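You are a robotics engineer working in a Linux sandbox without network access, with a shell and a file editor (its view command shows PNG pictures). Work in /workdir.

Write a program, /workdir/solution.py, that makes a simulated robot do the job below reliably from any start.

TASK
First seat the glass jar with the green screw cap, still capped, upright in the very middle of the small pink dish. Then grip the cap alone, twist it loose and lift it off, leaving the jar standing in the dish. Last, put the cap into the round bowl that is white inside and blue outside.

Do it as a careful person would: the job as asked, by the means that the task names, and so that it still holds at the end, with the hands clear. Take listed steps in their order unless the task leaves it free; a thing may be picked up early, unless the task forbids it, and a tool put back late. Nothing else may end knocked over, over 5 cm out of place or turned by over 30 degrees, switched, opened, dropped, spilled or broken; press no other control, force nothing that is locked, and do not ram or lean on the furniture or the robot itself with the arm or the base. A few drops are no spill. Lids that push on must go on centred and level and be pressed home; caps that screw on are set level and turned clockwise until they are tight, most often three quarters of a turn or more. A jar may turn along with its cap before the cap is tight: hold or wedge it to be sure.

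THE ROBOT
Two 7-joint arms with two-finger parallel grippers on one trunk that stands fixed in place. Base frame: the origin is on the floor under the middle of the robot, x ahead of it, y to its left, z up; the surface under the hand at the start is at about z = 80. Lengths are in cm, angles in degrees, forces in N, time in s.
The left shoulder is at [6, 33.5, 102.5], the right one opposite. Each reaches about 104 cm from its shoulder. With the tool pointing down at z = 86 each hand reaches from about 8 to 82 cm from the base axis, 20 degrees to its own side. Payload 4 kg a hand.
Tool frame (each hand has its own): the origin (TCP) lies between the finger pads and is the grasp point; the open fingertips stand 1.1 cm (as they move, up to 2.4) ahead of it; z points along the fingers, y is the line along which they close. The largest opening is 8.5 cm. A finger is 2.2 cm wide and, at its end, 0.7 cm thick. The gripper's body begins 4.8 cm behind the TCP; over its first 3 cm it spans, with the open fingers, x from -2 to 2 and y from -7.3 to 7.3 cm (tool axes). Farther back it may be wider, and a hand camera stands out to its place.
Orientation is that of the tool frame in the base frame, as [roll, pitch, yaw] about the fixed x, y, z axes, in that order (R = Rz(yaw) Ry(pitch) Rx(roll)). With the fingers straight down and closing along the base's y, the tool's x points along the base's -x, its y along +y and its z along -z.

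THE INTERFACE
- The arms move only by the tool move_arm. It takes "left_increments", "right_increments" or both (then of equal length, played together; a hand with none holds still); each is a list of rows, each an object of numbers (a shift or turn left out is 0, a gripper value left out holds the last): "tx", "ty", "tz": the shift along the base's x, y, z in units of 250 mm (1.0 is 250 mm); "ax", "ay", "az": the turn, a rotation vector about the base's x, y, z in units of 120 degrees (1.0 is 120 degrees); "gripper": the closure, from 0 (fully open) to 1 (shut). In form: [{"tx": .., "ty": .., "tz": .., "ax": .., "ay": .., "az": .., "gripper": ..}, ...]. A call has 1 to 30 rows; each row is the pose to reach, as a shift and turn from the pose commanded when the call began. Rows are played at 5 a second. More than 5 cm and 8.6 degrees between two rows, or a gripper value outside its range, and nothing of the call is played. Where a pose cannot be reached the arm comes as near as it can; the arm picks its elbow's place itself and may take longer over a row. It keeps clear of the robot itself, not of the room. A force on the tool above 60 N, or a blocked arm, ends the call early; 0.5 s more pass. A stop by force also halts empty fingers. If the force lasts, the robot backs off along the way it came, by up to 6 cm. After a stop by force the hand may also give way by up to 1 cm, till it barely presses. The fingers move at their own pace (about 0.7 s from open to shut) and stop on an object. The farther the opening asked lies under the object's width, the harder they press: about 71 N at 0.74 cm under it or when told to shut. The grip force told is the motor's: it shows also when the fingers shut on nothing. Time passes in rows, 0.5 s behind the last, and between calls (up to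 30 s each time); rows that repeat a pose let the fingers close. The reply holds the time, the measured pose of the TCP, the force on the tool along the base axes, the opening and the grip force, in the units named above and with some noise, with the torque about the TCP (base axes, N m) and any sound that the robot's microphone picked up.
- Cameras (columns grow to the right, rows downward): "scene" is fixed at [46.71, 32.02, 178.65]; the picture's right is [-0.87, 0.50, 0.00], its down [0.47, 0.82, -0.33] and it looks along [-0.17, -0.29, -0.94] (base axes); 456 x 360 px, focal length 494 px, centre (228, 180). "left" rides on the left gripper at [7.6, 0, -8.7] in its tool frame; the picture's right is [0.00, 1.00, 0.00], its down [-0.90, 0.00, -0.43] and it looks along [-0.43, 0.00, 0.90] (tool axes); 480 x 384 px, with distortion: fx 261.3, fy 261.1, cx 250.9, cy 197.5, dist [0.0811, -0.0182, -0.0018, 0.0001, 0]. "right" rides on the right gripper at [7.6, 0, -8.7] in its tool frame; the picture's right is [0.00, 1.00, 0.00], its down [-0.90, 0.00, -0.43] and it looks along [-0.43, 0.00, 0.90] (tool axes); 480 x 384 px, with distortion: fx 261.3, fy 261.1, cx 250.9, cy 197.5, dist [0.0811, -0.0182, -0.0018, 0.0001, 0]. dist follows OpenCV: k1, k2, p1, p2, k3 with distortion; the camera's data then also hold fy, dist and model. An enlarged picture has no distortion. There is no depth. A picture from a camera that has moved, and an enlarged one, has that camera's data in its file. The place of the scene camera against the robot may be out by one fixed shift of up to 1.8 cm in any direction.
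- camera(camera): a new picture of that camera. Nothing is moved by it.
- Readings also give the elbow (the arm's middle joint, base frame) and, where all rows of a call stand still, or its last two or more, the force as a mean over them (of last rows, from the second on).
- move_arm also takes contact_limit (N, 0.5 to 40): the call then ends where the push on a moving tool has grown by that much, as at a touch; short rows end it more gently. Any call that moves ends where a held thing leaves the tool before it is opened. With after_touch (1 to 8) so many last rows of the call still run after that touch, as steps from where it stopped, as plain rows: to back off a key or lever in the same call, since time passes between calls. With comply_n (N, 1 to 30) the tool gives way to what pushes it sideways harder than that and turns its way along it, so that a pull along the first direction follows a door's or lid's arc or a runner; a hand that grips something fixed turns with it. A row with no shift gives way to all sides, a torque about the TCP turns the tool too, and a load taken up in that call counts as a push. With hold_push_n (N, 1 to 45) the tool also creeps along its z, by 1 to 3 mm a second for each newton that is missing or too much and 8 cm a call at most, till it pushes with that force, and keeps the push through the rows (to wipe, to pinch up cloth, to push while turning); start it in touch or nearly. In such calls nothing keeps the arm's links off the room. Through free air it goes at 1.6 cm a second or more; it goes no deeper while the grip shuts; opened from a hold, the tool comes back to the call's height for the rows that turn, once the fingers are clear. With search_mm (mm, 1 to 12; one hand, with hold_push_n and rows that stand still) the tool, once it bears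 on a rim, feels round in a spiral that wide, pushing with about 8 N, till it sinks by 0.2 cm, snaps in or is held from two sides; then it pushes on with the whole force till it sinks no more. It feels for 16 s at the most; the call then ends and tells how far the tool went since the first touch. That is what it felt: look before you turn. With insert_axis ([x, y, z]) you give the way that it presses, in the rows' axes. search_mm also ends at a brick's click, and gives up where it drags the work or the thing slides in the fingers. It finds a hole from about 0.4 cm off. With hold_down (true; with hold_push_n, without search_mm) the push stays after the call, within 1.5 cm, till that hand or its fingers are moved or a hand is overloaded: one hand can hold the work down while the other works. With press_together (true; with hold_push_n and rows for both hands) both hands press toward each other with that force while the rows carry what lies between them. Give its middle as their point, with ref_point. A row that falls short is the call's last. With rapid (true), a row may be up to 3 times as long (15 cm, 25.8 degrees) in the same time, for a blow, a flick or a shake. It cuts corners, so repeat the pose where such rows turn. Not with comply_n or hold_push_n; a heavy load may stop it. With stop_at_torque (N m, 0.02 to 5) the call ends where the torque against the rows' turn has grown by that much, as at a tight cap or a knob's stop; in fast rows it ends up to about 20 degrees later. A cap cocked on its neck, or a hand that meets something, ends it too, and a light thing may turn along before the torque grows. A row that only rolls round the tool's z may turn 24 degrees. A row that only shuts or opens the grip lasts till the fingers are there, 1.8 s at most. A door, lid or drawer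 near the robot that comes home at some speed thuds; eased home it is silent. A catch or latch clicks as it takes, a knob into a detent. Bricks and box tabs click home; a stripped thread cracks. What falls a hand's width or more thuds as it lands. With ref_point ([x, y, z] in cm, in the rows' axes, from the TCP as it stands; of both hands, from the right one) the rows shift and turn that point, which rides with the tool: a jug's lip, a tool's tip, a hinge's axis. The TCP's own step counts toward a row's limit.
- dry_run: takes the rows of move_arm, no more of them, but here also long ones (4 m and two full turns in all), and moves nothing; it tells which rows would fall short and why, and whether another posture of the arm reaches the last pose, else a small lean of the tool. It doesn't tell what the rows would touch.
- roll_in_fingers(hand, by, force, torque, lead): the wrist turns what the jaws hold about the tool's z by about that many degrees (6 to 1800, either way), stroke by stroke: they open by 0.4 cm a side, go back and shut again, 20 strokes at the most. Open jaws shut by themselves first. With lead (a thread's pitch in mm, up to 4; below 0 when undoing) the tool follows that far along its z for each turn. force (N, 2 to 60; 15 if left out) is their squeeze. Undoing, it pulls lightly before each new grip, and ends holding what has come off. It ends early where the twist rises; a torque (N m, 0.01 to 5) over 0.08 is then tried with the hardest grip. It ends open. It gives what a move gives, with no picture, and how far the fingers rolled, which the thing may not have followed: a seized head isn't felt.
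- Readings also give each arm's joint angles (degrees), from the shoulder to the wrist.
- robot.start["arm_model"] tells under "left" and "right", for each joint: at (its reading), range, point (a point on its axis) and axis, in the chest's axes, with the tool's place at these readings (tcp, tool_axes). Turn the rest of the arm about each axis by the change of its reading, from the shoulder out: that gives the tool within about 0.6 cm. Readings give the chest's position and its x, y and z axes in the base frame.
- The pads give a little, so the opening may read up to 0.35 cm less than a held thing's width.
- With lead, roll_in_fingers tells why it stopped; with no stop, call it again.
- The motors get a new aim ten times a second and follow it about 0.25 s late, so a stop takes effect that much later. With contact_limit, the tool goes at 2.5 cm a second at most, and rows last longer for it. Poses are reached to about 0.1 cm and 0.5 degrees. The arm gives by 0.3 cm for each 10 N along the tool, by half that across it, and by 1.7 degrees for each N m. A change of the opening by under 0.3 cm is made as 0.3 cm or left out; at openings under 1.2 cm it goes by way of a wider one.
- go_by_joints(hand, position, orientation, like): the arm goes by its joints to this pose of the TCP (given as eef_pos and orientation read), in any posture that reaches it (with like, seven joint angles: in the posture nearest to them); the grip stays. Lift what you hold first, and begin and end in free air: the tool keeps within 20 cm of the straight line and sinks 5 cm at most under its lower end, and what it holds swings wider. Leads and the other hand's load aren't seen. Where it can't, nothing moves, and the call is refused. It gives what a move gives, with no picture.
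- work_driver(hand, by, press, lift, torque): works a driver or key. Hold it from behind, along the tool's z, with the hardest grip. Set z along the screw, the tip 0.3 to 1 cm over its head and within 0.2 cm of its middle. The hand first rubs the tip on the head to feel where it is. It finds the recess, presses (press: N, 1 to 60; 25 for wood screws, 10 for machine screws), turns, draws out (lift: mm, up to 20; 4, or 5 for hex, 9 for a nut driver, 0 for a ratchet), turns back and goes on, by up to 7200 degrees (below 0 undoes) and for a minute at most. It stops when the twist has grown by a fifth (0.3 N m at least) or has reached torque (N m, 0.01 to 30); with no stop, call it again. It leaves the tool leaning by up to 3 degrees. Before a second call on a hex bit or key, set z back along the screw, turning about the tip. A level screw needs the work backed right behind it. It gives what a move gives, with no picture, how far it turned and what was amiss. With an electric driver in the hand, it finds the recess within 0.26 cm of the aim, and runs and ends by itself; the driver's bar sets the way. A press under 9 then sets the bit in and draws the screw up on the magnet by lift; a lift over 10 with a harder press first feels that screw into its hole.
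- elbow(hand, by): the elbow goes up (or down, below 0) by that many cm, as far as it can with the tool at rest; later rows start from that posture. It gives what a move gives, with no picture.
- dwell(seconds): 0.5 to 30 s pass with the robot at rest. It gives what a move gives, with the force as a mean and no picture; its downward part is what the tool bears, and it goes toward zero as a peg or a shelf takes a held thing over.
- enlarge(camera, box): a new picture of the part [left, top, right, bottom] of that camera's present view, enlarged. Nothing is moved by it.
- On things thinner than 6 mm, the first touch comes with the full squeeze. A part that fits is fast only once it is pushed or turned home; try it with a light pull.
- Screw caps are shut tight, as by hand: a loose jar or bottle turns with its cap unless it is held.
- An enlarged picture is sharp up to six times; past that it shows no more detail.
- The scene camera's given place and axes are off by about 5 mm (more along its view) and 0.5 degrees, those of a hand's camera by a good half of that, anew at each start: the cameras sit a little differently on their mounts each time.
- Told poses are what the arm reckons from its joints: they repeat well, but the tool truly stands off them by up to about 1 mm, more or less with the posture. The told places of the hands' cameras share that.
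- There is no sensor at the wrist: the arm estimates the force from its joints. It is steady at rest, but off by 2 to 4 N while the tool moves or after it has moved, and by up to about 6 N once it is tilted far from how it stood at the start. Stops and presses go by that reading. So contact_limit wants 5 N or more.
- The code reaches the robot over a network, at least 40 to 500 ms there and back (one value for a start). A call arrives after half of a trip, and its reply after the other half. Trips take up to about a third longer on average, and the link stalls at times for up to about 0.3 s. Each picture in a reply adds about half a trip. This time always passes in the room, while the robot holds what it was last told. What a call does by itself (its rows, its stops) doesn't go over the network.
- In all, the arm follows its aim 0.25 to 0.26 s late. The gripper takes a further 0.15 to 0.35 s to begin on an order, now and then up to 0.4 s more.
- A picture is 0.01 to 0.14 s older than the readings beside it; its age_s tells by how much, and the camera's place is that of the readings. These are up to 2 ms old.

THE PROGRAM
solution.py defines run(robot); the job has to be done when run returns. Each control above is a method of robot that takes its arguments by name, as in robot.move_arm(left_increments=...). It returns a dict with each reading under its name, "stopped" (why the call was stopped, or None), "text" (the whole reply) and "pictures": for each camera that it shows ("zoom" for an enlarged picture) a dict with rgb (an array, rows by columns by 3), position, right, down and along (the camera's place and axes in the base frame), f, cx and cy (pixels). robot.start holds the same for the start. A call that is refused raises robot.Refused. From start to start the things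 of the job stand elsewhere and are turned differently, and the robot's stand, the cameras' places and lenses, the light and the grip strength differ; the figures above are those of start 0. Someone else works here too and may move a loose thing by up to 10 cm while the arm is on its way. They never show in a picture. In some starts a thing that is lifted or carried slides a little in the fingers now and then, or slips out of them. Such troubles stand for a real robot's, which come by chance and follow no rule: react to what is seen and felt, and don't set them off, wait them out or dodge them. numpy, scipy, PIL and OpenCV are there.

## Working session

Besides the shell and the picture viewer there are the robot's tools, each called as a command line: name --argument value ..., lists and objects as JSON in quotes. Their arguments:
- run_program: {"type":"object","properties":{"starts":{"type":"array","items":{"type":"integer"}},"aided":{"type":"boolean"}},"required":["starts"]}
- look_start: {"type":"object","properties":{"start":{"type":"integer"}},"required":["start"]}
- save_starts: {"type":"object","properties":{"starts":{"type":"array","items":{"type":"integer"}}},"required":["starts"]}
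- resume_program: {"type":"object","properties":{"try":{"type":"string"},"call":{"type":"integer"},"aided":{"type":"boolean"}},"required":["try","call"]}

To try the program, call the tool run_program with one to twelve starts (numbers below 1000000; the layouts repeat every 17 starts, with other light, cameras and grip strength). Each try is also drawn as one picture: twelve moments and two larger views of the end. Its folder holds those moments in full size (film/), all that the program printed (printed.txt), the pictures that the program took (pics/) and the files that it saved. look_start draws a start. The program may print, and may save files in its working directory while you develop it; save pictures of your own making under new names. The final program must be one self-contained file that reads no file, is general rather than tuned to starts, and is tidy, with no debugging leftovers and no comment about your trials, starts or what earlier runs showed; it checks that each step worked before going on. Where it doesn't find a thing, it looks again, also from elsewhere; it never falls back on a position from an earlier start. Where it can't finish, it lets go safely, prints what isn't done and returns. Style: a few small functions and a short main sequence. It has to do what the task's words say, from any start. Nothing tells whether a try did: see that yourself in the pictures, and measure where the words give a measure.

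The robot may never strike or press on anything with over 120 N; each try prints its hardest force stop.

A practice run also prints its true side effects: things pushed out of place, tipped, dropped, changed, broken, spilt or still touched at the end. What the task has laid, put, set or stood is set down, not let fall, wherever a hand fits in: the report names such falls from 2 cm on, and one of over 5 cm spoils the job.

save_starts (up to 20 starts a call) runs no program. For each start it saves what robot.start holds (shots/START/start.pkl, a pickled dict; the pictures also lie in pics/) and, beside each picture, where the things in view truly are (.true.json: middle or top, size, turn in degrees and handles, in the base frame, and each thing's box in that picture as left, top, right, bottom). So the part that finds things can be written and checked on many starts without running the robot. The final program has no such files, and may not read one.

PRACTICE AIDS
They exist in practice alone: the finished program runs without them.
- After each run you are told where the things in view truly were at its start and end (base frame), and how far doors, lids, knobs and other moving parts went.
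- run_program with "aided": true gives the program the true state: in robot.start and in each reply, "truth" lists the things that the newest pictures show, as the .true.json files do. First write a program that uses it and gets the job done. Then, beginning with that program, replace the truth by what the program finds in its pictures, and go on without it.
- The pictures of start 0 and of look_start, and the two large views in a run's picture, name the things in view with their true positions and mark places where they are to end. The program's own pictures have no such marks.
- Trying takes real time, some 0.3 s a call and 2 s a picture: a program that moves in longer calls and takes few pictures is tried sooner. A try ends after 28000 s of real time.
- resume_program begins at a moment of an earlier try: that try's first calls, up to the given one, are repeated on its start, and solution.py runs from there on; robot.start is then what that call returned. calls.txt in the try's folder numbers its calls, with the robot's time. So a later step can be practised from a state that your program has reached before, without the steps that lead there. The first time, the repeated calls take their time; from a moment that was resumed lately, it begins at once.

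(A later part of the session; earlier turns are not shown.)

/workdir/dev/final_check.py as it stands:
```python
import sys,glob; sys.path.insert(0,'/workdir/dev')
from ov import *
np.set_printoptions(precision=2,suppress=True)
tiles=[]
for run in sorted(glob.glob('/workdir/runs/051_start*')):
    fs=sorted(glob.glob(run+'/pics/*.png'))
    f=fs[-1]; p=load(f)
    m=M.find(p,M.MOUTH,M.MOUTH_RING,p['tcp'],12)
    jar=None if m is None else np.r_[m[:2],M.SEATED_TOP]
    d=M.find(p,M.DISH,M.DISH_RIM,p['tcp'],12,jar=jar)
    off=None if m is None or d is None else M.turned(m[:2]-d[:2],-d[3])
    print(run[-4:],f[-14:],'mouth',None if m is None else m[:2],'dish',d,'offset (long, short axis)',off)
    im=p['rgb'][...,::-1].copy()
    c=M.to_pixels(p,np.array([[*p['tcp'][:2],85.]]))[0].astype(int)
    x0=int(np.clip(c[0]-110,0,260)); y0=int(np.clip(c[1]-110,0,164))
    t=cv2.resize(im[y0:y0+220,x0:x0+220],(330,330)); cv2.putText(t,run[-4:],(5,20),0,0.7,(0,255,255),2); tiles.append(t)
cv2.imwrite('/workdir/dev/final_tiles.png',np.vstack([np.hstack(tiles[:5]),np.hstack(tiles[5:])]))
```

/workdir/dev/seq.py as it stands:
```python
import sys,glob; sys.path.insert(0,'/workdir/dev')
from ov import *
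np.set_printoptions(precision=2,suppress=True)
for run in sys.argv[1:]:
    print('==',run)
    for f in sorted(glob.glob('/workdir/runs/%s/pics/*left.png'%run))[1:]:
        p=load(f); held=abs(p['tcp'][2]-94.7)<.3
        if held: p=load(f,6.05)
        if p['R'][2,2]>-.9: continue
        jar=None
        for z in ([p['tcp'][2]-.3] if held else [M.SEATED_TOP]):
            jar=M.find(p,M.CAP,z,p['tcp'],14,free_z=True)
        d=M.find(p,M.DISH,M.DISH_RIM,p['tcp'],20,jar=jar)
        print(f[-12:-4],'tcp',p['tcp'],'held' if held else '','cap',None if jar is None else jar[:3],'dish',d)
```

run_program --starts '[4001,4002,4003,4004,4005,4006,4007,4008,4009,4010]'

```text
start 4001: the program ran to its end; ended at 261 s after 136 calls; force stops 0; side effects: none; picture: runs/064_start4001/film.png
truly, at the start (base frame, cm): mint jar middle [35.8, 6.8, 85.4], turned 29.0 degrees; jewellery dish top [64.7, 27.0, 80.3], turned -143.0 degrees; lid middle [35.8, 6.8, 90.4], turned 29.0 degrees; cereal bowl top [53.3, -8.2, 80.8], turned 54.0 degrees; cereal bowl middle [53.3, -8.2, 83.4], turned 54.0 degrees; arcade game left button middle [43.5, -27.0, 88.2], slid to -0.0 (shut 0.0, open 0.3); calculator plus key middle [39.1, 37.9, 82.4], slid to -0.0 (shut 0.0, open 0.2); calculator minus key middle [42.3, 37.9, 82.4], slid to -0.0 (shut 0.0, open 0.2); calculator times key middle [45.5, 37.9, 82.4], slid to -0.0 (shut 0.0, open 0.2); arcade game right button middle [43.5, -31.5, 88.2], slid to -0.0 (shut 0.0, open 0.3); calculator divide key middle [48.7, 37.9, 82.4], slid to -0.0 (shut 0.0, open 0.2); calculator equals key middle [39.1, 41.3, 82.4], slid to -0.0 (shut 0.0, open 0.2); calculator three key middle [42.3, 41.3, 82.4], slid to -0.0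 (shut 0.0, open 0.2); calculator six key middle [45.5, 41.3, 82.4], slid to -0.0 (shut 0.0, open 0.2); calculator nine key middle [48.7, 41.3, 82.4], slid to -0.0 (shut 0.0, open 0.2); calculator zero key middle [39.1, 44.7, 82.4], slid to -0.0 (shut 0.0, open 0.2)
truly, at the end (base frame, cm): mint jar middle [64.9, 26.9, 85.8], turned 64.0 degrees; lid middle [53.7, -8.3, 81.5], turned -110.0 degrees; cereal bowl top [53.3, -8.2, 80.8], turned 54.0 degrees; arcade game start button middle [43.5, -39.0, 88.2], slid to -0.0 (shut 0.0, open 0.3); arcade game right button middle [43.5, -31.5, 88.2], slid to -0.0 (shut 0.0, open 0.3); arcade game fire button middle [43.5, -46.5, 88.2], slid to -0.0 (shut 0.0, open 0.3); arcade game left button middle [43.5, -27.0, 88.2], slid to -0.0 (shut 0.0, open 0.3); arcade game switch middle [37.0, -47.0, 83.7], turned to -0.0 degrees (shut 0.0, open 50.0); arcade game middle [52.5, -37.0, 101.3], turned -90.0 degrees; calculator equals key middle [39.1, 41.3, 82.4], slid to -0.0 (shut 0.0, open 0.2); calculator zero key middle [39.1, 44.7, 82.4], slid to -0.0 (shut 0.0, open 0.2); calculator plus key middle [39.1, 37.9, 82.4], slid to -0.0 (shut 0.0, open 0.2); calculator clear key middle [39.1, 48.1, 82.4], slid to -0.0 (shut 0.0, open 0.2); calculator three key middle [42.3, 41.3, 82.4], slid to -0.0 (shut 0.0, open 0.2); calculator two key middle [42.3, 44.7, 82.4], slid to -0.0 (shut 0.0, open 0.2); calculator minus key middle [42.3, 37.9, 82.4], slid to -0.0 (shut 0.0, open 0.2)
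truly, parts that move: arcade game left button slides from 0 (shut) to 3 (open) mm: -0 at the start, -0 to -0 on the way, -0 at the end; calculator plus key slides from 0 (shut) to 2 (open) mm: -0 at the start, -0 to -0 on the way, -0 at the end; calculator minus key slides from 0 (shut) to 2 (open) mm: -0 at the start, -0 to -0 on the way, -0 at the end; calculator times key slides from 0 (shut) to 2 (open) mm: -0 at the start, -0 to -0 on the way, -0 at the end; arcade game right button slides from 0 (shut) to 3 (open) mm: -0 at the start, -0 to -0 on the way, -0 at the end; calculator divide key slides from 0 (shut) to 2 (open) mm: -0 at the start, -0 to -0 on the way, -0 at the end; calculator equals key slides from 0 (shut) to 2 (open) mm: -0 at the start, -0 to -0 on the way, -0 at the end; calculator three key slides from 0 (shut) to 2 (open) mm: -0 at the start, -0 to -0 on the way, -0 at the end
Done: the open jar stands in the dish and its cap lies in the bowl.

start 4002: the program ran to its end; ended at 264 s after 140 calls; force stops 0; side effects: none; picture: runs/064_start4002/film.png
truly, at the start (base frame, cm): mint jar middle [25.7, -12.1, 85.4], turned 116.0 degrees; jewellery dish top [38.8, 16.9, 80.3], turned -47.0 degrees; lid middle [25.7, -12.1, 90.4], turned 116.0 degrees; cereal bowl top [45.6, -11.0, 80.8], turned -117.0 degrees; arcade game left button middle [33.5, -32.0, 88.2], slid to -0.0 (shut 0.0, open 0.3); arcade game right button middle [33.5, -36.5, 88.2], slid to -0.0 (shut 0.0, open 0.3); arcade game middle [42.5, -42.0, 101.3], turned -90.0 degrees; arcade game start button middle [33.5, -44.0, 88.2], slid to -0.0 (shut 0.0, open 0.3); jewellery dish middle [38.8, 16.9, 80.9], turned -47.0 degrees; cereal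 bowl middle [45.6, -11.0, 83.4], turned -117.0 degrees; arcade game fire button middle [33.5, -51.5, 88.2], slid to -0.0 (shut 0.0, open 0.3); calculator divide key middle [38.7, 32.9, 82.4], slid to -0.0 (shut 0.0, open 0.2); calculator times key middle [35.5, 32.9, 82.4], slid to -0.0 (shut 0.0, open 0.2); calculator minus key middle [32.3, 32.9, 82.4], slid to -0.0 (shut 0.0, open 0.2); calculator nine key middle [38.7, 36.3, 82.4], slid to -0.0 (shut 0.0, open 0.2); calculator plus key middle [29.1, 32.9, 82.4], slid to -0.0 (shut 0.0, open 0.2)
truly, at the end (base frame, cm): mint jar middle [38.8, 16.8, 85.8], turned -144.0 degrees; lid middle [45.5, -11.2, 81.5], turned 165.0 degrees; cereal bowl top [45.6, -11.1, 80.8], turned -117.0 degrees; arcade game middle [42.5, -42.0, 101.3], turned -90.0 degrees; arcade game right button middle [33.5, -36.5, 88.2], slid to -0.0 (shut 0.0, open 0.3); arcade game left button middle [33.5, -32.0, 88.2], slid to -0.0 (shut 0.0, open 0.3); arcade game start button middle [33.5, -44.0, 88.2], slid to -0.0 (shut 0.0, open 0.3); arcade game fire button middle [33.5, -51.5, 88.2], slid to -0.0 (shut 0.0, open 0.3); calculator zero key middle [29.1, 39.7, 82.4], slid to -0.0 (shut 0.0, open 0.2); calculator equals key middle [29.1, 36.3, 82.4], slid to -0.0 (shut 0.0, open 0.2); calculator one key middle [32.3, 43.1, 82.4], slid to -0.0 (shut 0.0, open 0.2); calculator two key middle [32.3, 39.7, 82.4], slid to -0.0 (shut 0.0, open 0.2); calculator three key middle [32.3, 36.3, 82.4], slid to -0.0 (shut 0.0, open 0.2); calculator plus key middle [29.1, 32.9, 82.4], slid to -0.0 (shut 0.0, open 0.2); arcade game switch middle [27.0, -52.0, 83.7], turned to -0.0 degrees (shut 0.0, open 50.0); calculator four key middle [35.5, 43.1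, 82.4], slid to -0.0 (shut 0.0, open 0.2)
truly, parts that move: arcade game left button slides from 0 (shut) to 3 (open) mm: -0 at the start, -0 to -0 on the way, -0 at the end; arcade game right button slides from 0 (shut) to 3 (open) mm: -0 at the start, -0 to -0 on the way, -0 at the end; arcade game start button slides from 0 (shut) to 3 (open) mm: -0 at the start, -0 to -0 on the way, -0 at the end; arcade game fire button slides from 0 (shut) to 3 (open) mm: -0 at the start, -0 to -0 on the way, -0 at the end; calculator divide key slides from 0 (shut) to 2 (open) mm: -0 at the start, -0 to -0 on the way, -0 at the end; calculator times key slides from 0 (shut) to 2 (open) mm: -0 at the start, -0 to -0 on the way, -0 at the end; calculator minus key slides from 0 (shut) to 2 (open) mm: -0 at the start, -0 to -0 on the way, -0 at the end; calculator nine key slides from 0 (shut) to 2 (open) mm: -0 at the start, -0 to -0 on the way, -0 at the end
Done: the open jar stands in the dish and its cap lies in the bowl.

start 4003: the program ran to its end; ended at 297 s after 159 calls; force stops 0; side effects: none; picture: runs/064_start4003/film.png
truly, at the start (base frame, cm): mint jar middle [25.5, -3.8, 85.4], turned -98.0 degrees; jewellery dish top [39.2, 14.8, 80.3], turned 30.0 degrees; lid middle [25.5, -3.8, 90.4], turned -98.0 degrees; cereal bowl top [48.9, -14.2, 80.8], turned -20.0 degrees; cereal bowl middle [48.9, -14.2, 83.4], turned -20.0 degrees; arcade game left button middle [33.5, -32.0, 88.2], slid to -0.0 (shut 0.0, open 0.3); arcade game middle [42.5, -42.0, 101.3], turned -90.0 degrees; jewellery dish middle [39.2, 14.8, 80.9], turned 30.0 degrees; arcade game right button middle [33.5, -36.5, 88.2], slid to -0.0 (shut 0.0,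 open 0.3); calculator divide key middle [38.7, 32.9, 82.4], slid to -0.0 (shut 0.0, open 0.2); calculator times key middle [35.5, 32.9, 82.4], slid to -0.0 (shut 0.0, open 0.2); calculator minus key middle [32.3, 32.9, 82.4], slid to -0.0 (shut 0.0, open 0.2); calculator nine key middle [38.7, 36.3, 82.4], slid to -0.0 (shut 0.0, open 0.2); calculator six key middle [35.5, 36.3, 82.4], slid to -0.0 (shut 0.0, open 0.2); calculator plus key middle [29.1, 32.9, 82.4], slid to -0.0 (shut 0.0, open 0.2); calculator three key middle [32.3, 36.3, 82.4], slid to -0.0 (shut 0.0, open 0.2)
truly, at the end (base frame, cm): mint jar middle [39.8, 13.1, 85.8], turned -66.0 degrees; lid middle [49.2, -14.3, 81.5], turned -122.0 degrees; cereal bowl top [48.9, -14.2, 80.8], turned -20.0 degrees; arcade game middle [42.5, -42.0, 101.3], turned -90.0 degrees; arcade game right button middle [33.5, -36.5, 88.2], slid to -0.0 (shut 0.0, open 0.3); arcade game left button middle [33.5, -32.0, 88.2], slid to -0.0 (shut 0.0, open 0.3); arcade game start button middle [33.5, -44.0, 88.2], slid to -0.0 (shut 0.0, open 0.3); arcade game fire button middle [33.5, -51.5, 88.2], slid to -0.0 (shut 0.0, open 0.3); calculator plus key middle [29.1, 32.9, 82.4], slid to -0.0 (shut 0.0, open 0.2); arcade game switch middle [27.0, -52.0, 83.7], turned to -0.0 degrees (shut 0.0, open 50.0); calculator minus key middle [32.3, 32.9, 82.4], slid to -0.0 (shut 0.0, open 0.2); calculator times key middle [35.5, 32.9, 82.4], slid to -0.0 (shut 0.0, open 0.2); calculator middle [37.0, 38.0, 81.1], turned -90.0 degrees; calculator divide key middle [38.7, 32.9, 82.4], slid to -0.0 (shut 0.0, open 0.2)
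truly, parts that move: arcade game left button slides from 0 (shut) to 3 (open) mm: -0 at the start, -0 to -0 on the way, -0 at the end; arcade game right button slides from 0 (shut) to 3 (open) mm: -0 at the start, -0 to -0 on the way, -0 at the end; calculator divide key slides from 0 (shut) to 2 (open) mm: -0 at the start, -0 to -0 on the way, -0 at the end; calculator times key slides from 0 (shut) to 2 (open) mm: -0 at the start, -0 to -0 on the way, -0 at the end; calculator minus key slides from 0 (shut) to 2 (open) mm: -0 at the start, -0 to -0 on the way, -0 at the end; calculator nine key slides from 0 (shut) to 2 (open) mm: -0 at the start, -0 to -0 on the way, -0 at the end; calculator six key slides from 0 (shut) to 2 (open) mm: -0 at the start, -0 to -0 on the way, -0 at the end; calculator plus key slides from 0 (shut) to 2 (open) mm: -0 at the start, -0 to -0 on the way, -0 at the end
Done: the open jar stands in the dish and its cap lies in the bowl.

start 4004: the program ran to its end; ended at 325 s after 137 calls; force stops 0; side effects: none; picture: runs/064_start4004/film.png
truly, at the start (base frame, cm): mint jar middle [49.5, 2.2, 85.4], turned -27.0 degrees; jewellery dish top [54.1, 21.3, 80.3], turned -90.0 degrees; lid middle [49.5, 2.2, 90.4], turned -27.0 degrees; cereal bowl top [45.4, -15.4, 80.8], turned -173.0 degrees; cereal bowl middle [45.4, -15.4, 83.4], turned -173.0 degrees; calculator divide key middle [48.7, 32.9, 82.4], slid to -0.0 (shut 0.0, open 0.2); calculator times key middle [45.5, 32.9, 82.4], slid to -0.0 (shut 0.0, open 0.2); calculator minus key middle [42.3, 32.9, 82.4], slid to -0.0 (shut 0.0, open 0.2); arcade game left button middle [43.5, -32.0, 88.2], slid to -0.0 (shut 0.0, open 0.3); calculator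 nine key middle [48.7, 36.3, 82.4], slid to -0.0 (shut 0.0, open 0.2); calculator six key middle [45.5, 36.3, 82.4], slid to -0.0 (shut 0.0, open 0.2); calculator plus key middle [39.1, 32.9, 82.4], slid to -0.0 (shut 0.0, open 0.2); calculator three key middle [42.3, 36.3, 82.4], slid to -0.0 (shut 0.0, open 0.2); calculator equals key middle [39.1, 36.3, 82.4], slid to -0.0 (shut 0.0, open 0.2); jewellery dish middle [54.1, 21.3, 80.9], turned -90.0 degrees; calculator eight key middle [48.7, 39.7, 82.4], slid to -0.0 (shut 0.0, open 0.2)
truly, at the end (base frame, cm): mint jar middle [54.3, 21.4, 85.8], turned 62.0 degrees; lid middle [45.7, -15.6, 81.5], turned -99.0 degrees; cereal bowl top [45.4, -15.4, 80.8], turned -173.0 degrees; arcade game right button middle [43.5, -36.5, 88.2], slid to -0.0 (shut 0.0, open 0.3); arcade game left button middle [43.5, -32.0, 88.2], slid to -0.0 (shut 0.0, open 0.3); arcade game start button middle [43.5, -44.0, 88.2], slid to -0.0 (shut 0.0, open 0.3); arcade game fire button middle [43.5, -51.5, 88.2], slid to -0.0 (shut 0.0, open 0.3); arcade game middle [52.5, -42.0, 101.3], turned -90.0 degrees; calculator clear key middle [39.1, 43.1, 82.4], slid to -0.0 (shut 0.0, open 0.2); calculator zero key middle [39.1, 39.7, 82.4], slid to -0.0 (shut 0.0, open 0.2); arcade game switch middle [37.0, -52.0, 83.7], turned to -0.0 degrees (shut 0.0, open 50.0); calculator equals key middle [39.1, 36.3, 82.4], slid to -0.0 (shut 0.0, open 0.2); calculator plus key middle [39.1, 32.9, 82.4], slid to -0.0 (shut 0.0, open 0.2); calculator one key middle [42.3, 43.1, 82.4], slid to -0.0 (shut 0.0, open 0.2); calculator two key middle [42.3, 39.7, 82.4], slid to -0.0 (shut 0.0, open 0.2); calculator three key middle [42.3, 36.3, 82.4],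 slid to -0.0 (shut 0.0, open 0.2)
truly, parts that move: calculator divide key slides from 0 (shut) to 2 (open) mm: -0 at the start, -0 to -0 on the way, -0 at the end; calculator times key slides from 0 (shut) to 2 (open) mm: -0 at the start, -0 to -0 on the way, -0 at the end; calculator minus key slides from 0 (shut) to 2 (open) mm: -0 at the start, -0 to -0 on the way, -0 at the end; arcade game left button slides from 0 (shut) to 3 (open) mm: -0 at the start, -0 to -0 on the way, -0 at the end; calculator nine key slides from 0 (shut) to 2 (open) mm: -0 at the start, -0 to -0 on the way, -0 at the end; calculator six key slides from 0 (shut) to 2 (open) mm: -0 at the start, -0 to -0 on the way, -0 at the end; calculator plus key slides from 0 (shut) to 2 (open) mm: -0 at the start, -0 to -0 on the way, -0 at the end; calculator three key slides from 0 (shut) to 2 (open) mm: -0 at the start, -0 to -0 on the way, -0 at the end
Done: the open jar stands in the dish and its cap lies in the bowl.

start 4005: the program ran to its end; ended at 310 s after 149 calls; force stops 0; side effects: none; picture: runs/064_start4005/film.png
truly, at the start (base frame, cm): mint jar middle [49.2, 0.2, 85.4], turned 129.0 degrees; jewellery dish top [32.8, 21.0, 80.3], turned -94.0 degrees; lid middle [49.2, 0.2, 90.4], turned 129.0 degrees; cereal bowl top [57.4, -15.3, 80.8], turned 9.0 degrees; calculator divide key middle [43.7, 32.9, 82.4], slid to -0.0 (shut 0.0, open 0.2); calculator times key middle [40.5, 32.9, 82.4], slid to -0.0 (shut 0.0, open 0.2); calculator nine key middle [43.7, 36.3, 82.4], slid to -0.0 (shut 0.0, open 0.2); calculator minus key middle [37.3, 32.9, 82.4], slid to -0.0 (shut 0.0, open 0.2); calculator six key middle [40.5, 36.3, 82.4],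 slid to -0.0 (shut 0.0, open 0.2); arcade game left button middle [38.5, -32.0, 88.2], slid to -0.0 (shut 0.0, open 0.3); arcade game middle [47.5, -42.0, 101.3], turned -90.0 degrees; calculator eight key middle [43.7, 39.7, 82.4], slid to -0.0 (shut 0.0, open 0.2); calculator three key middle [37.3, 36.3, 82.4], slid to -0.0 (shut 0.0, open 0.2); calculator plus key middle [34.1, 32.9, 82.4], slid to -0.0 (shut 0.0, open 0.2); calculator middle [42.0, 38.0, 81.1], turned -90.0 degrees; jewellery dish middle [32.8, 21.0, 80.9], turned -94.0 degrees
truly, at the end (base frame, cm): mint jar middle [32.8, 21.0, 85.8], turned -145.0 degrees; lid middle [57.7, -15.4, 81.5], turned 179.0 degrees; cereal bowl top [57.4, -15.3, 80.8], turned 9.0 degrees; arcade game right button middle [38.5, -36.5, 88.2], slid to -0.0 (shut 0.0, open 0.3); arcade game left button middle [38.5, -32.0, 88.2], slid to -0.0 (shut 0.0, open 0.3); arcade game start button middle [38.5, -44.0, 88.2], slid to -0.0 (shut 0.0, open 0.3); arcade game middle [47.5, -42.0, 101.3], turned -90.0 degrees; arcade game fire button middle [38.5, -51.5, 88.2], slid to -0.0 (shut 0.0, open 0.3); calculator clear key middle [34.1, 43.1, 82.4], slid to -0.0 (shut 0.0, open 0.2); calculator zero key middle [34.1, 39.7, 82.4], slid to -0.0 (shut 0.0, open 0.2); calculator equals key middle [34.1, 36.3, 82.4], slid to -0.0 (shut 0.0, open 0.2); arcade game switch middle [32.0, -52.0, 83.7], turned to -0.0 degrees (shut 0.0, open 50.0); calculator one key middle [37.3, 43.1, 82.4], slid to -0.0 (shut 0.0, open 0.2); calculator two key middle [37.3, 39.7, 82.4], slid to -0.0 (shut 0.0, open 0.2); calculator plus key middle [34.1, 32.9, 82.4], slid to -0.0 (shut 0.0, open 0.2); calculator three key middle [37.3, 36.3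, 82.4], slid to -0.0 (shut 0.0, open 0.2)
truly, parts that move: calculator divide key slides from 0 (shut) to 2 (open) mm: -0 at the start, -0 to -0 on the way, -0 at the end; calculator times key slides from 0 (shut) to 2 (open) mm: -0 at the start, -0 to -0 on the way, -0 at the end; calculator nine key slides from 0 (shut) to 2 (open) mm: -0 at the start, -0 to -0 on the way, -0 at the end; calculator minus key slides from 0 (shut) to 2 (open) mm: -0 at the start, -0 to -0 on the way, -0 at the end; calculator six key slides from 0 (shut) to 2 (open) mm: -0 at the start, -0 to -0 on the way, -0 at the end; arcade game left button slides from 0 (shut) to 3 (open) mm: -0 at the start, -0 to -0 on the way, -0 at the end; calculator eight key slides from 0 (shut) to 2 (open) mm: -0 at the start, -0 to -0 on the way, -0 at the end; calculator three key slides from 0 (shut) to 2 (open) mm: -0 at the start, -0 to -0 on the way, -0 at the end
Done: the open jar stands in the dish and its cap lies in the bowl.

start 4006: the program ran to its end; ended at 257 s after 134 calls; force stops 0; side effects: none; picture: runs/064_start4006/film.png
truly, at the start (base frame, cm): mint jar middle [53.2, 5.8, 85.4], turned 174.0 degrees; jewellery dish top [44.0, 19.6, 80.3], turned -10.0 degrees; lid middle [53.2, 5.8, 90.4], turned 174.0 degrees; cereal bowl top [34.4, 1.8, 80.8], turned 20.0 degrees; calculator divide key middle [43.7, 32.9, 82.4], slid to -0.0 (shut 0.0, open 0.2); calculator times key middle [40.5, 32.9, 82.4], slid to -0.0 (shut 0.0, open 0.2); calculator nine key middle [43.7, 36.3, 82.4], slid to -0.0 (shut 0.0, open 0.2); calculator six key middle [40.5, 36.3, 82.4], slid to -0.0 (shut 0.0, open 0.2); calculator minus key middle [37.3, 32.9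, 82.4], slid to -0.0 (shut 0.0, open 0.2); calculator eight key middle [43.7, 39.7, 82.4], slid to -0.0 (shut 0.0, open 0.2); calculator three key middle [37.3, 36.3, 82.4], slid to -0.0 (shut 0.0, open 0.2); calculator five key middle [40.5, 39.7, 82.4], slid to -0.0 (shut 0.0, open 0.2); calculator middle [42.0, 38.0, 81.1], turned -90.0 degrees; calculator plus key middle [34.1, 32.9, 82.4], slid to -0.0 (shut 0.0, open 0.2); calculator two key middle [37.3, 39.7, 82.4], slid to -0.0 (shut 0.0, open 0.2); calculator equals key middle [34.1, 36.3, 82.4], slid to -0.0 (shut 0.0, open 0.2)
truly, at the end (base frame, cm): mint jar middle [44.1, 19.5, 85.8], turned 173.0 degrees; lid middle [34.7, 1.6, 81.5], turned 111.0 degrees; cereal bowl top [34.4, 1.7, 80.8], turned 20.0 degrees; arcade game right button middle [38.5, -36.5, 88.2], slid to -0.0 (shut 0.0, open 0.3); arcade game left button middle [38.5, -32.0, 88.2], slid to -0.0 (shut 0.0, open 0.3); arcade game start button middle [38.5, -44.0, 88.2], slid to -0.0 (shut 0.0, open 0.3); arcade game middle [47.5, -42.0, 101.3], turned -90.0 degrees; arcade game fire button middle [38.5, -51.5, 88.2], slid to -0.0 (shut 0.0, open 0.3); calculator clear key middle [34.1, 43.1, 82.4], slid to -0.0 (shut 0.0, open 0.2); calculator zero key middle [34.1, 39.7, 82.4], slid to -0.0 (shut 0.0, open 0.2); calculator equals key middle [34.1, 36.3, 82.4], slid to -0.0 (shut 0.0, open 0.2); arcade game switch middle [32.0, -52.0, 83.7], turned to -0.0 degrees (shut 0.0, open 50.0); calculator one key middle [37.3, 43.1, 82.4], slid to -0.0 (shut 0.0, open 0.2); calculator two key middle [37.3, 39.7, 82.4], slid to -0.0 (shut 0.0, open 0.2); calculator plus key middle [34.1, 32.9, 82.4], slid to -0.0 (shut 0.0, open 0.2); calculator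 three key middle [37.3, 36.3, 82.4], slid to -0.0 (shut 0.0, open 0.2)
truly, parts that move: calculator divide key slides from 0 (shut) to 2 (open) mm: -0 at the start, -0 to -0 on the way, -0 at the end; calculator times key slides from 0 (shut) to 2 (open) mm: -0 at the start, -0 to -0 on the way, -0 at the end; calculator nine key slides from 0 (shut) to 2 (open) mm: -0 at the start, -0 to -0 on the way, -0 at the end; calculator six key slides from 0 (shut) to 2 (open) mm: -0 at the start, -0 to -0 on the way, -0 at the end; calculator minus key slides from 0 (shut) to 2 (open) mm: -0 at the start, -0 to -0 on the way, -0 at the end; calculator eight key slides from 0 (shut) to 2 (open) mm: -0 at the start, -0 to -0 on the way, -0 at the end; calculator three key slides from 0 (shut) to 2 (open) mm: -0 at the start, -0 to -0 on the way, -0 at the end; calculator five key slides from 0 (shut) to 2 (open) mm: -0 at the start, -0 to -0 on the way, -0 at the end
Done: the open jar stands in the dish and its cap lies in the bowl.

start 4007: the program ran to its end; ended at 289 s after 136 calls; force stops 0; side effects: none; picture: runs/064_start4007/film.png
truly, at the start (base frame, cm): mint jar middle [29.7, 8.8, 85.4], turned -75.0 degrees; jewellery dish top [49.5, 28.3, 80.3], turned -85.0 degrees; lid middle [29.7, 8.8, 90.4], turned -75.0 degrees; cereal bowl top [45.0, -0.8, 80.8], turned 176.0 degrees; cereal bowl middle [45.0, -0.8, 83.4], turned 176.0 degrees; arcade game left button middle [33.5, -27.0, 88.2], slid to -0.0 (shut 0.0, open 0.3); arcade game middle [42.5, -37.0, 101.3], turned -90.0 degrees; arcade game right button middle [33.5, -31.5, 88.2], slid to -0.0 (shut 0.0, open 0.3); calculator nine key middle [38.7, 41.3, 82.4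], slid to -0.0 (shut 0.0, open 0.2); calculator eight key middle [38.7, 44.7, 82.4], slid to -0.0 (shut 0.0, open 0.2); calculator divide key middle [38.7, 37.9, 82.4], slid to -0.0 (shut 0.0, open 0.2); calculator seven key middle [38.7, 48.1, 82.4], slid to -0.0 (shut 0.0, open 0.2); calculator six key middle [35.5, 41.3, 82.4], slid to -0.0 (shut 0.0, open 0.2); calculator five key middle [35.5, 44.7, 82.4], slid to -0.0 (shut 0.0, open 0.2); calculator times key middle [35.5, 37.9, 82.4], slid to -0.0 (shut 0.0, open 0.2); calculator four key middle [35.5, 48.1, 82.4], slid to -0.0 (shut 0.0, open 0.2)
truly, at the end (base frame, cm): mint jar middle [49.6, 28.4, 85.8], turned 19.0 degrees; lid middle [45.2, -0.9, 81.5], turned -150.0 degrees; cereal bowl top [45.0, -0.8, 80.8], turned 176.0 degrees; arcade game middle [42.5, -37.0, 101.3], turned -90.0 degrees; arcade game start button middle [33.5, -39.0, 88.2], slid to -0.0 (shut 0.0, open 0.3); arcade game right button middle [33.5, -31.5, 88.2], slid to -0.0 (shut 0.0, open 0.3); arcade game fire button middle [33.5, -46.5, 88.2], slid to -0.0 (shut 0.0, open 0.3); arcade game left button middle [33.5, -27.0, 88.2], slid to -0.0 (shut 0.0, open 0.3); arcade game switch middle [27.0, -47.0, 83.7], turned to -0.0 degrees (shut 0.0, open 50.0); calculator equals key middle [29.1, 41.3, 82.4], slid to -0.0 (shut 0.0, open 0.2); calculator zero key middle [29.1, 44.7, 82.4], slid to -0.0 (shut 0.0, open 0.2); calculator plus key middle [29.1, 37.9, 82.4], slid to -0.0 (shut 0.0, open 0.2); calculator clear key middle [29.1, 48.1, 82.4], slid to -0.0 (shut 0.0, open 0.2); calculator three key middle [32.3, 41.3, 82.4], slid to -0.0 (shut 0.0, open 0.2); calculator two key middle [32.3, 44.7, 82.4], slid to -0.0 (shut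 0.0, open 0.2); calculator minus key middle [32.3, 37.9, 82.4], slid to -0.0 (shut 0.0, open 0.2)
truly, parts that move: arcade game left button slides from 0 (shut) to 3 (open) mm: -0 at the start, -0 to -0 on the way, -0 at the end; arcade game right button slides from 0 (shut) to 3 (open) mm: -0 at the start, -0 to -0 on the way, -0 at the end; calculator nine key slides from 0 (shut) to 2 (open) mm: -0 at the start, -0 to -0 on the way, -0 at the end; calculator eight key slides from 0 (shut) to 2 (open) mm: -0 at the start, -0 to -0 on the way, -0 at the end; calculator divide key slides from 0 (shut) to 2 (open) mm: -0 at the start, -0 to -0 on the way, -0 at the end; calculator seven key slides from 0 (shut) to 2 (open) mm: -0 at the start, -0 to -0 on the way, -0 at the end; calculator six key slides from 0 (shut) to 2 (open) mm: -0 at the start, -0 to -0 on the way, -0 at the end; calculator five key slides from 0 (shut) to 2 (open) mm: -0 at the start, -0 to -0 on the way, -0 at the end
Done: the open jar stands in the dish and its cap lies in the bowl.

start 4008: the program ran to its end; ended at 266 s after 134 calls; force stops 0; side effects: none; picture: runs/064_start4008/film.png
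truly, at the start (base frame, cm): mint jar middle [30.8, -6.6, 85.4], turned 113.0 degrees; jewellery dish top [56.1, 9.8, 80.3], turned -160.0 degrees; lid middle [30.8, -6.6, 90.4], turned 113.0 degrees; cereal bowl top [48.7, -6.8, 80.8], turned -99.0 degrees; arcade game left button middle [38.5, -32.0, 88.2], slid to -0.0 (shut 0.0, open 0.3); arcade game right button middle [38.5, -36.5, 88.2], slid to -0.0 (shut 0.0, open 0.3); cereal bowl middle [48.7, -6.8, 83.4], turned -99.0 degrees; arcade game middle [47.5, -42.0, 101.3], turned -90.0 degrees; jewellery dish middle [56.1, 9.8, 80.9], turned -160.0 degrees; calculator divide key middle [43.7, 32.9, 82.4], slid to -0.0 (shut 0.0, open 0.2); calculator times key middle [40.5, 32.9, 82.4], slid to -0.0 (shut 0.0, open 0.2); arcade game start button middle [38.5, -44.0, 88.2], slid to -0.0 (shut 0.0, open 0.3); calculator minus key middle [37.3, 32.9, 82.4], slid to -0.0 (shut 0.0, open 0.2); calculator plus key middle [34.1, 32.9, 82.4], slid to -0.0 (shut 0.0, open 0.2); calculator nine key middle [43.7, 36.3, 82.4], slid to -0.0 (shut 0.0, open 0.2); calculator six key middle [40.5, 36.3, 82.4], slid to -0.0 (shut 0.0, open 0.2)
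truly, at the end (base frame, cm): mint jar middle [56.2, 9.7, 85.8], turned 132.0 degrees; lid middle [49.0, -7.0, 81.5], turned 73.0 degrees; cereal bowl top [48.7, -6.8, 80.8], turned -99.0 degrees; arcade game right button middle [38.5, -36.5, 88.2], slid to -0.0 (shut 0.0, open 0.3); arcade game left button middle [38.5, -32.0, 88.2], slid to -0.0 (shut 0.0, open 0.3); arcade game start button middle [38.5, -44.0, 88.2], slid to -0.0 (shut 0.0, open 0.3); arcade game middle [47.5, -42.0, 101.3], turned -90.0 degrees; arcade game fire button middle [38.5, -51.5, 88.2], slid to -0.0 (shut 0.0, open 0.3); calculator clear key middle [34.1, 43.1, 82.4], slid to -0.0 (shut 0.0, open 0.2); calculator zero key middle [34.1, 39.7, 82.4], slid to -0.0 (shut 0.0, open 0.2); calculator equals key middle [34.1, 36.3, 82.4], slid to -0.0 (shut 0.0, open 0.2); arcade game switch middle [32.0, -52.0, 83.7], turned to -0.0 degrees (shut 0.0, open 50.0); calculator one key middle [37.3, 43.1, 82.4], slid to -0.0 (shut 0.0, open 0.2); calculator two key middle [37.3, 39.7, 82.4], slid to -0.0 (shut 0.0, open 0.2); calculator plus key middle [34.1, 32.9, 82.4], slid to -0.0 (shut 0.0, open 0.2); calculator three key middle [37.3, 36.3, 82.4], slid to -0.0 (shut 0.0, open 0.2)
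truly, parts that move: arcade game left button slides from 0 (shut) to 3 (open) mm: -0 at the start, -0 to -0 on the way, -0 at the end; arcade game right button slides from 0 (shut) to 3 (open) mm: -0 at the start, -0 to -0 on the way, -0 at the end; calculator divide key slides from 0 (shut) to 2 (open) mm: -0 at the start, -0 to -0 on the way, -0 at the end; calculator times key slides from 0 (shut) to 2 (open) mm: -0 at the start, -0 to -0 on the way, -0 at the end; arcade game start button slides from 0 (shut) to 3 (open) mm: -0 at the start, -0 to -0 on the way, -0 at the end; calculator minus key slides from 0 (shut) to 2 (open) mm: -0 at the start, -0 to -0 on the way, -0 at the end; calculator plus key slides from 0 (shut) to 2 (open) mm: -0 at the start, -0 to -0 on the way, -0 at the end; calculator nine key slides from 0 (shut) to 2 (open) mm: -0 at the start, -0 to -0 on the way, -0 at the end
Done: the open jar stands in the dish and its cap lies in the bowl.

start 4009: the program ran to its end; ended at 305 s after 160 calls; force stops 0; side effects: none; picture: runs/064_start4009/film.png
truly, at the start (base frame, cm): mint jar middle [31.1, -1.3, 85.4], turned 87.0 degrees; jewellery dish top [53.4, 4.3, 80.3], turned -78.0 degrees; lid middle [31.1, -1.3, 90.4], turned 86.0 degrees; cereal bowl top [61.5, -14.5, 80.8], turned -118.0 degrees; arcade game left button middle [38.5, -37.0, 88.2], slid to -0.0 (shut 0.0, open 0.3); arcade game middle [47.5, -47.0, 101.3], turned -90.0 degrees; arcade game right button middle [38.5, -41.5, 88.2], slid to -0.0 (shut 0.0, open 0.3); cereal bowl middle [61.5, -14.5, 83.4], turned -118.0 degrees; calculator minus key middle [37.3, 27.9, 82.4], slid to -0.0 (shut 0.0, open 0.2); calculator plus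 key middle [34.1, 27.9, 82.4], slid to -0.0 (shut 0.0, open 0.2); arcade game start button middle [38.5, -49.0, 88.2], slid to -0.0 (shut 0.0, open 0.3); calculator times key middle [40.5, 27.9, 82.4], slid to -0.0 (shut 0.0, open 0.2); calculator divide key middle [43.7, 27.9, 82.4], slid to -0.0 (shut 0.0, open 0.2); calculator three key middle [37.3, 31.3, 82.4], slid to -0.0 (shut 0.0, open 0.2); calculator equals key middle [34.1, 31.3, 82.4], slid to -0.0 (shut 0.0, open 0.2); jewellery dish middle [53.4, 4.3, 80.9], turned -78.0 degrees
truly, at the end (base frame, cm): mint jar middle [53.5, 4.4, 85.8], turned -171.0 degrees; lid middle [62.0, -14.4, 81.5], turned 129.0 degrees; cereal bowl top [61.5, -14.4, 80.8], turned -118.0 degrees; arcade game left button middle [38.5, -37.0, 88.2], slid to -0.0 (shut 0.0, open 0.3); arcade game right button middle [38.5, -41.5, 88.2], slid to -0.0 (shut 0.0, open 0.3); arcade game start button middle [38.5, -49.0, 88.2], slid to -0.0 (shut 0.0, open 0.3); arcade game middle [47.5, -47.0, 101.3], turned -90.0 degrees; calculator clear key middle [34.1, 38.1, 82.4], slid to -0.0 (shut 0.0, open 0.2); calculator zero key middle [34.1, 34.7, 82.4], slid to -0.0 (shut 0.0, open 0.2); arcade game fire button middle [38.5, -56.5, 88.2], slid to -0.0 (shut 0.0, open 0.3); calculator one key middle [37.3, 38.1, 82.4], slid to -0.0 (shut 0.0, open 0.2); calculator equals key middle [34.1, 31.3, 82.4], slid to -0.0 (shut 0.0, open 0.2); calculator two key middle [37.3, 34.7, 82.4], slid to -0.0 (shut 0.0, open 0.2); calculator four key middle [40.5, 38.1, 82.4], slid to -0.0 (shut 0.0, open 0.2); calculator three key middle [37.3, 31.3, 82.4], slid to -0.0 (shut 0.0, open 0.2); calculator plus key middle [34.1, 27.9, 82.4], slid to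 -0.0 (shut 0.0, open 0.2)
truly, parts that move: arcade game left button slides from 0 (shut) to 3 (open) mm: -0 at the start, -0 to -0 on the way, -0 at the end; arcade game right button slides from 0 (shut) to 3 (open) mm: -0 at the start, -0 to -0 on the way, -0 at the end; calculator minus key slides from 0 (shut) to 2 (open) mm: -0 at the start, -0 to -0 on the way, -0 at the end; calculator plus key slides from 0 (shut) to 2 (open) mm: -0 at the start, -0 to -0 on the way, -0 at the end; arcade game start button slides from 0 (shut) to 3 (open) mm: -0 at the start, -0 to -0 on the way, -0 at the end; calculator times key slides from 0 (shut) to 2 (open) mm: -0 at the start, -0 to -0 on the way, -0 at the end; calculator divide key slides from 0 (shut) to 2 (open) mm: -0 at the start, -0 to -0 on the way, -0 at the end; calculator three key slides from 0 (shut) to 2 (open) mm: -0 at the start, -0 to -0 on the way, -0 at the end
Trying again: stopped in row 4 (left hand): the held thing left the tool; the commanded pose is now the measured one
Done: the open jar stands in the dish and its cap lies in the bowl.

start 4010: the program ran to its end; ended at 306 s after 134 calls; force stops 0; side effects: none; picture: runs/064_start4010/film.png
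truly, at the start (base frame, cm): mint jar middle [45.3, 0.3, 85.4], turned 174.0 degrees; jewellery dish top [48.6, 21.0, 80.3], turned 53.0 degrees; lid middle [45.3, 0.3, 90.4], turned 174.0 degrees; cereal bowl top [41.9, -16.7, 80.8], turned 102.0 degrees; arcade game left button middle [38.5, -32.0, 88.2], slid to -0.0 (shut 0.0, open 0.3); cereal bowl middle [41.9, -16.7, 83.4], turned 102.0 degrees; arcade game middle [47.5, -42.0, 101.3], turned -90.0 degrees; arcade game right button middle [38.5, -36.5, 88.2], slid to -0.0 (shut 0.0, open 0.3); jewellery dish middle [48.6, 21.0, 80.9], turned 53.0 degrees; calculator divide key middle [43.7, 32.9, 82.4], slid to -0.0 (shut 0.0, open 0.2); calculator times key middle [40.5, 32.9, 82.4], slid to -0.0 (shut 0.0, open 0.2); calculator minus key middle [37.3, 32.9, 82.4], slid to -0.0 (shut 0.0, open 0.2); calculator plus key middle [34.1, 32.9, 82.4], slid to -0.0 (shut 0.0, open 0.2); arcade game start button middle [38.5, -44.0, 88.2], slid to -0.0 (shut 0.0, open 0.3); calculator nine key middle [43.7, 36.3, 82.4], slid to -0.0 (shut 0.0, open 0.2); calculator six key middle [40.5, 36.3, 82.4], slid to -0.0 (shut 0.0, open 0.2)
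truly, at the end (base frame, cm): mint jar middle [48.7, 21.2, 85.8], turned -132.0 degrees; lid middle [42.2, -17.0, 81.5], turned 58.0 degrees; cereal bowl top [41.8, -16.8, 80.8], turned 101.0 degrees; arcade game right button middle [38.5, -36.5, 88.2], slid to -0.0 (shut 0.0, open 0.3); arcade game left button middle [38.5, -32.0, 88.2], slid to -0.0 (shut 0.0, open 0.3); arcade game start button middle [38.5, -44.0, 88.2], slid to -0.0 (shut 0.0, open 0.3); arcade game middle [47.5, -42.0, 101.3], turned -90.0 degrees; arcade game fire button middle [38.5, -51.5, 88.2], slid to -0.0 (shut 0.0, open 0.3); calculator zero key middle [34.1, 39.7, 82.4], slid to -0.0 (shut 0.0, open 0.2); calculator equals key middle [34.1, 36.3, 82.4], slid to -0.0 (shut 0.0, open 0.2); arcade game switch middle [32.0, -52.0, 83.7], turned to -0.0 degrees (shut 0.0, open 50.0); calculator one key middle [37.3, 43.1, 82.4], slid to -0.0 (shut 0.0, open 0.2); calculator two key middle [37.3, 39.7, 82.4], slid to -0.0 (shut 0.0, open 0.2); calculator plus key middle [34.1, 32.9, 82.4], slid to -0.0 (shut 0.0, open 0.2); calculator three key middle [37.3, 36.3, 82.4], slid to -0.0 (shut 0.0, open 0.2); calculator minus key middle [37.3, 32.9, 82.4], slid to -0.0 (shut 0.0, open 0.2)
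truly, parts that move: arcade game left button slides from 0 (shut) to 3 (open) mm: -0 at the start, -0 to -0 on the way, -0 at the end; arcade game right button slides from 0 (shut) to 3 (open) mm: -0 at the start, -0 to -0 on the way, -0 at the end; calculator divide key slides from 0 (shut) to 2 (open) mm: -0 at the start, -0 to -0 on the way, -0 at the end; calculator times key slides from 0 (shut) to 2 (open) mm: -0 at the start, -0 to -0 on the way, -0 at the end; calculator minus key slides from 0 (shut) to 2 (open) mm: -0 at the start, -0 to -0 on the way, -0 at the end; calculator plus key slides from 0 (shut) to 2 (open) mm: -0 at the start, -0 to -0 on the way, -0 at the end; arcade game start button slides from 0 (shut) to 3 (open) mm: -0 at the start, -0 to -0 on the way, -0 at the end; calculator nine key slides from 0 (shut) to 2 (open) mm: -0 at the start, -0 to -0 on the way, -0 at the end
Done: the open jar stands in the dish and its cap lies in the bowl.
```

```bash
cd /workdir && sed -i 's#051_start\*#%s_start*'"'"'%sys.argv[1]+'"'"'#; s#np.vstack(\[np.hstack(tiles\[:5\]),np.hstack(tiles\[5:\])\])#np.vstack([np.hstack((tiles+[tiles[0]*0]*4)[k:k+5]) for k in range(0,len(tiles),5)])#' dev/final_check.py && python3 dev/final_check.py 064; python3 dev/seq.py 064_start4003 | tail -n +9; python3 dev/seq.py 064_start4009 | tail -n +9;  awk '{printf "%s:%s%s ", $1, $2, ($4=="camera"?"C":"")}' runs/064_start4003/calls.txt
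```

```text
4001 s/159_left.png mouth [65.36 26.84] dish [65.26 26.8  81.8  36.76] offset (long, short axis) [ 0.11 -0.03]
4002 /164_right.png mouth [39.05 16.92] dish [ 38.85  17.04  81.8  132.52] offset (long, short axis) [-0.23 -0.07]
4003 /186_right.png mouth [39.49 13.29] dish [39.62 13.46 81.8  32.28] offset (long, short axis) [-0.2  -0.08]
4004 s/165_left.png mouth [54.26 20.89] dish [54.11 20.76 81.8  89.44] offset (long, short axis) [ 0.13 -0.15]
4005 /175_right.png mouth [33.05 20.6 ] dish [32.84 20.57 81.8  85.83] offset (long, short axis) [ 0.04 -0.21]
4006 /158_right.png mouth [43.89 19.27] dish [ 43.68  19.38  81.8  169.65] offset (long, short axis) [-0.22  0.08]
4007 s/162_left.png mouth [49.59 28.41] dish [49.37 28.25 81.8  95.1 ] offset (long, short axis) [ 0.14 -0.23]
4008 /158_right.png mouth [56.18  9.39] dish [55.88  9.49 81.8  20.36] offset (long, short axis) [ 0.24 -0.2 ]
4009 /187_right.png mouth [53.6   4.12] dish [ 53.55   4.06  81.8  102.53] offset (long, short axis) [ 0.05 -0.07]
4010 s/160_left.png mouth [48.58 20.93] dish [48.16 20.78 81.8  53.47] offset (long, short axis) [ 0.37 -0.24]
033_left tcp [ 30.01   5.04 111.92]  cap [25.31 -4.04 90.66] dish [38.93 14.31 81.8  30.07]
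034_left tcp [ 30.01   5.04 111.91]  cap [25.31 -4.03 90.66] dish [38.93 14.31 81.8  29.99]
037_left tcp [ 39.13  14.62 102.92]  cap None dish [39.18 14.44 81.8  30.1 ]
040_left tcp [ 25.41  -3.86 102.92]  cap [25.36 -4.01 90.77] dish [38.87 14.11 81.8  30.04]
043_left tcp [25.33 -3.83 97.05]  cap [25.33 -4.01 90.8 ] dish [38.73 14.05 81.8  30.46]
047_left tcp [25.42 -3.8  91.3 ]  cap [25.32 -3.98 90.81] dish None
054_left tcp [39.25 14.77 94.6 ] held cap [39.23 14.56 93.93] dish [39.19 14.5  81.8  29.97]
086_left tcp [39.06 15.04 96.86]  cap [39.76 12.98 91.2 ] dish [39.92 13.06 81.8  31.75]
088_left tcp [ 29.92   5.04 111.92]  cap [39.52 12.77 91.39] dish [39.74 12.87 81.8  31.77]
033_left tcp [ 30.01   5.07 111.93]  cap [30.76 -1.03 92.18] dish None
034_left tcp [ 30.01   5.06 111.9 ]  cap [30.72 -1.01 92.25] dish None
037_left tcp [ 53.72   4.2  102.86]  cap None dish [ 53.53   4.42  81.8  102.37]
040_left tcp [ 31.06  -1.22 102.96]  cap [30.93 -1.35 91.47] dish None
043_left tcp [31.12 -1.22 97.01]  cap [30.86 -1.35 91.48] dish None
047_left tcp [31.06 -1.25 91.25]  cap [30.83 -1.36 91.31] dish None
056_left tcp [ 29.95   5.05 111.9 ]  cap [30.71 -0.96 92.32] dish None
057_left tcp [ 29.95   5.03 111.89]  cap [30.81 -1.02 92.14] dish None
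058_left tcp [ 29.95   5.03 111.87]  cap [30.94 -1.08 91.89] dish None
061_left tcp [ 53.66   4.17 102.84]  cap None dish [ 53.54   4.44  81.8  102.49]
064_left tcp [ 31.04  -1.08 102.96]  cap [30.79 -1.35 91.77] dish None
067_left tcp [31.1  -1.29 97.  ]  cap [30.89 -1.37 91.46] dish None
071_left tcp [31.13 -1.31 91.32]  cap [30.91 -1.39 91.3 ] dish None
079_left tcp [53.42  4.43 94.67] held cap [53.55  4.22 94.69] dish [ 53.5    4.28  81.8  102.42]
089_left tcp [53.38  4.58 96.92]  cap [53.47  4.43 91.61] dish [ 53.53   4.28  81.8  102.33]
092_left tcp [ 29.97   4.97 111.86]  cap None dish None
1:4.6 2:6.3 3:11.4 4:15.1 5:19.8 6:24.2 7:28.1 8:29.0 9:29.9 10:34.5 11:38.8 12:38.9C 13:40.9 14:41.0C 15:44.5 16:44.7C 17:46.0 18:46.1C 19:49.5 20:49.6C 21:51.1 22:51.2C 23:52.9 24:53.0C 25:53.3C 26:54.1C 27:54.4C 28:57.2 29:57.4C 30:60.4 31:60.5C 32:61.5 33:64.5 34:64.7C 35:65.6 36:68.6 37:68.7C 38:70.8 39:72.2 40:75.3 41:76.5 42:76.7C 43:77.8 44:79.4 45:80.5 46:82.1 47:83.1 48:84.8 49:85.9 50:87.5 51:88.5 52:90.1 53:91.1 54:92.8 55:93.6 56:95.2 57:96.3 58:98.0 59:99.1 60:100.8 61:101.8 62:103.9 63:105.4 64:106.8 65:108.1 66:109.4 67:110.6 68:110.8C 69:113.7 70:113.8C 71:114.1C 72:118.8 73:123.3 74:124.3 75:125.1 76:126.0 77:132.7 78:137.4 79:138.3 80:138.5C 81:146.8 82:146.9C 83:150.9 84:152.8 85:157.5 86:161.3 87:162.3 88:162.4C 89:162.7C 90:165.0 91:170.0 92:171.7 93:173.7 94:177.5 95:178.8 96:180.0 97:182.4 98:183.8 99:185.2 100:186.4 101:189.2 102:191.2 103:193.6 104:194.9 105:196.1 106:197.6 107:199.0 108:200.3 109:201.6 110:204.1 111:206.1 112:208.5 113:209.8 114:211.0 115:212.7 116:214.0 117:215.4 118:216.7 119:219.1 120:221.1 121:223.5 122:224.8 123:226.0 124:227.5 125:228.7 126:231.0 127:232.2 128:233.8 129:235.2 130:236.6 131:237.8 132:240.3 133:242.1 134:246.7 135:247.8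 136:254.6 137:255.4 138:256.4 139:261.0 140:261.9 141:262.0C 142:263.0 143:263.1C 144:267.9 145:271.1 146:272.7 147:274.1 148:275.4 149:276.8 150:279.5 151:280.7 152:280.9C 153:281.1C 154:283.9 155:284.0C 156:288.9 157:291.6 158:292.9 159:296.6 
```

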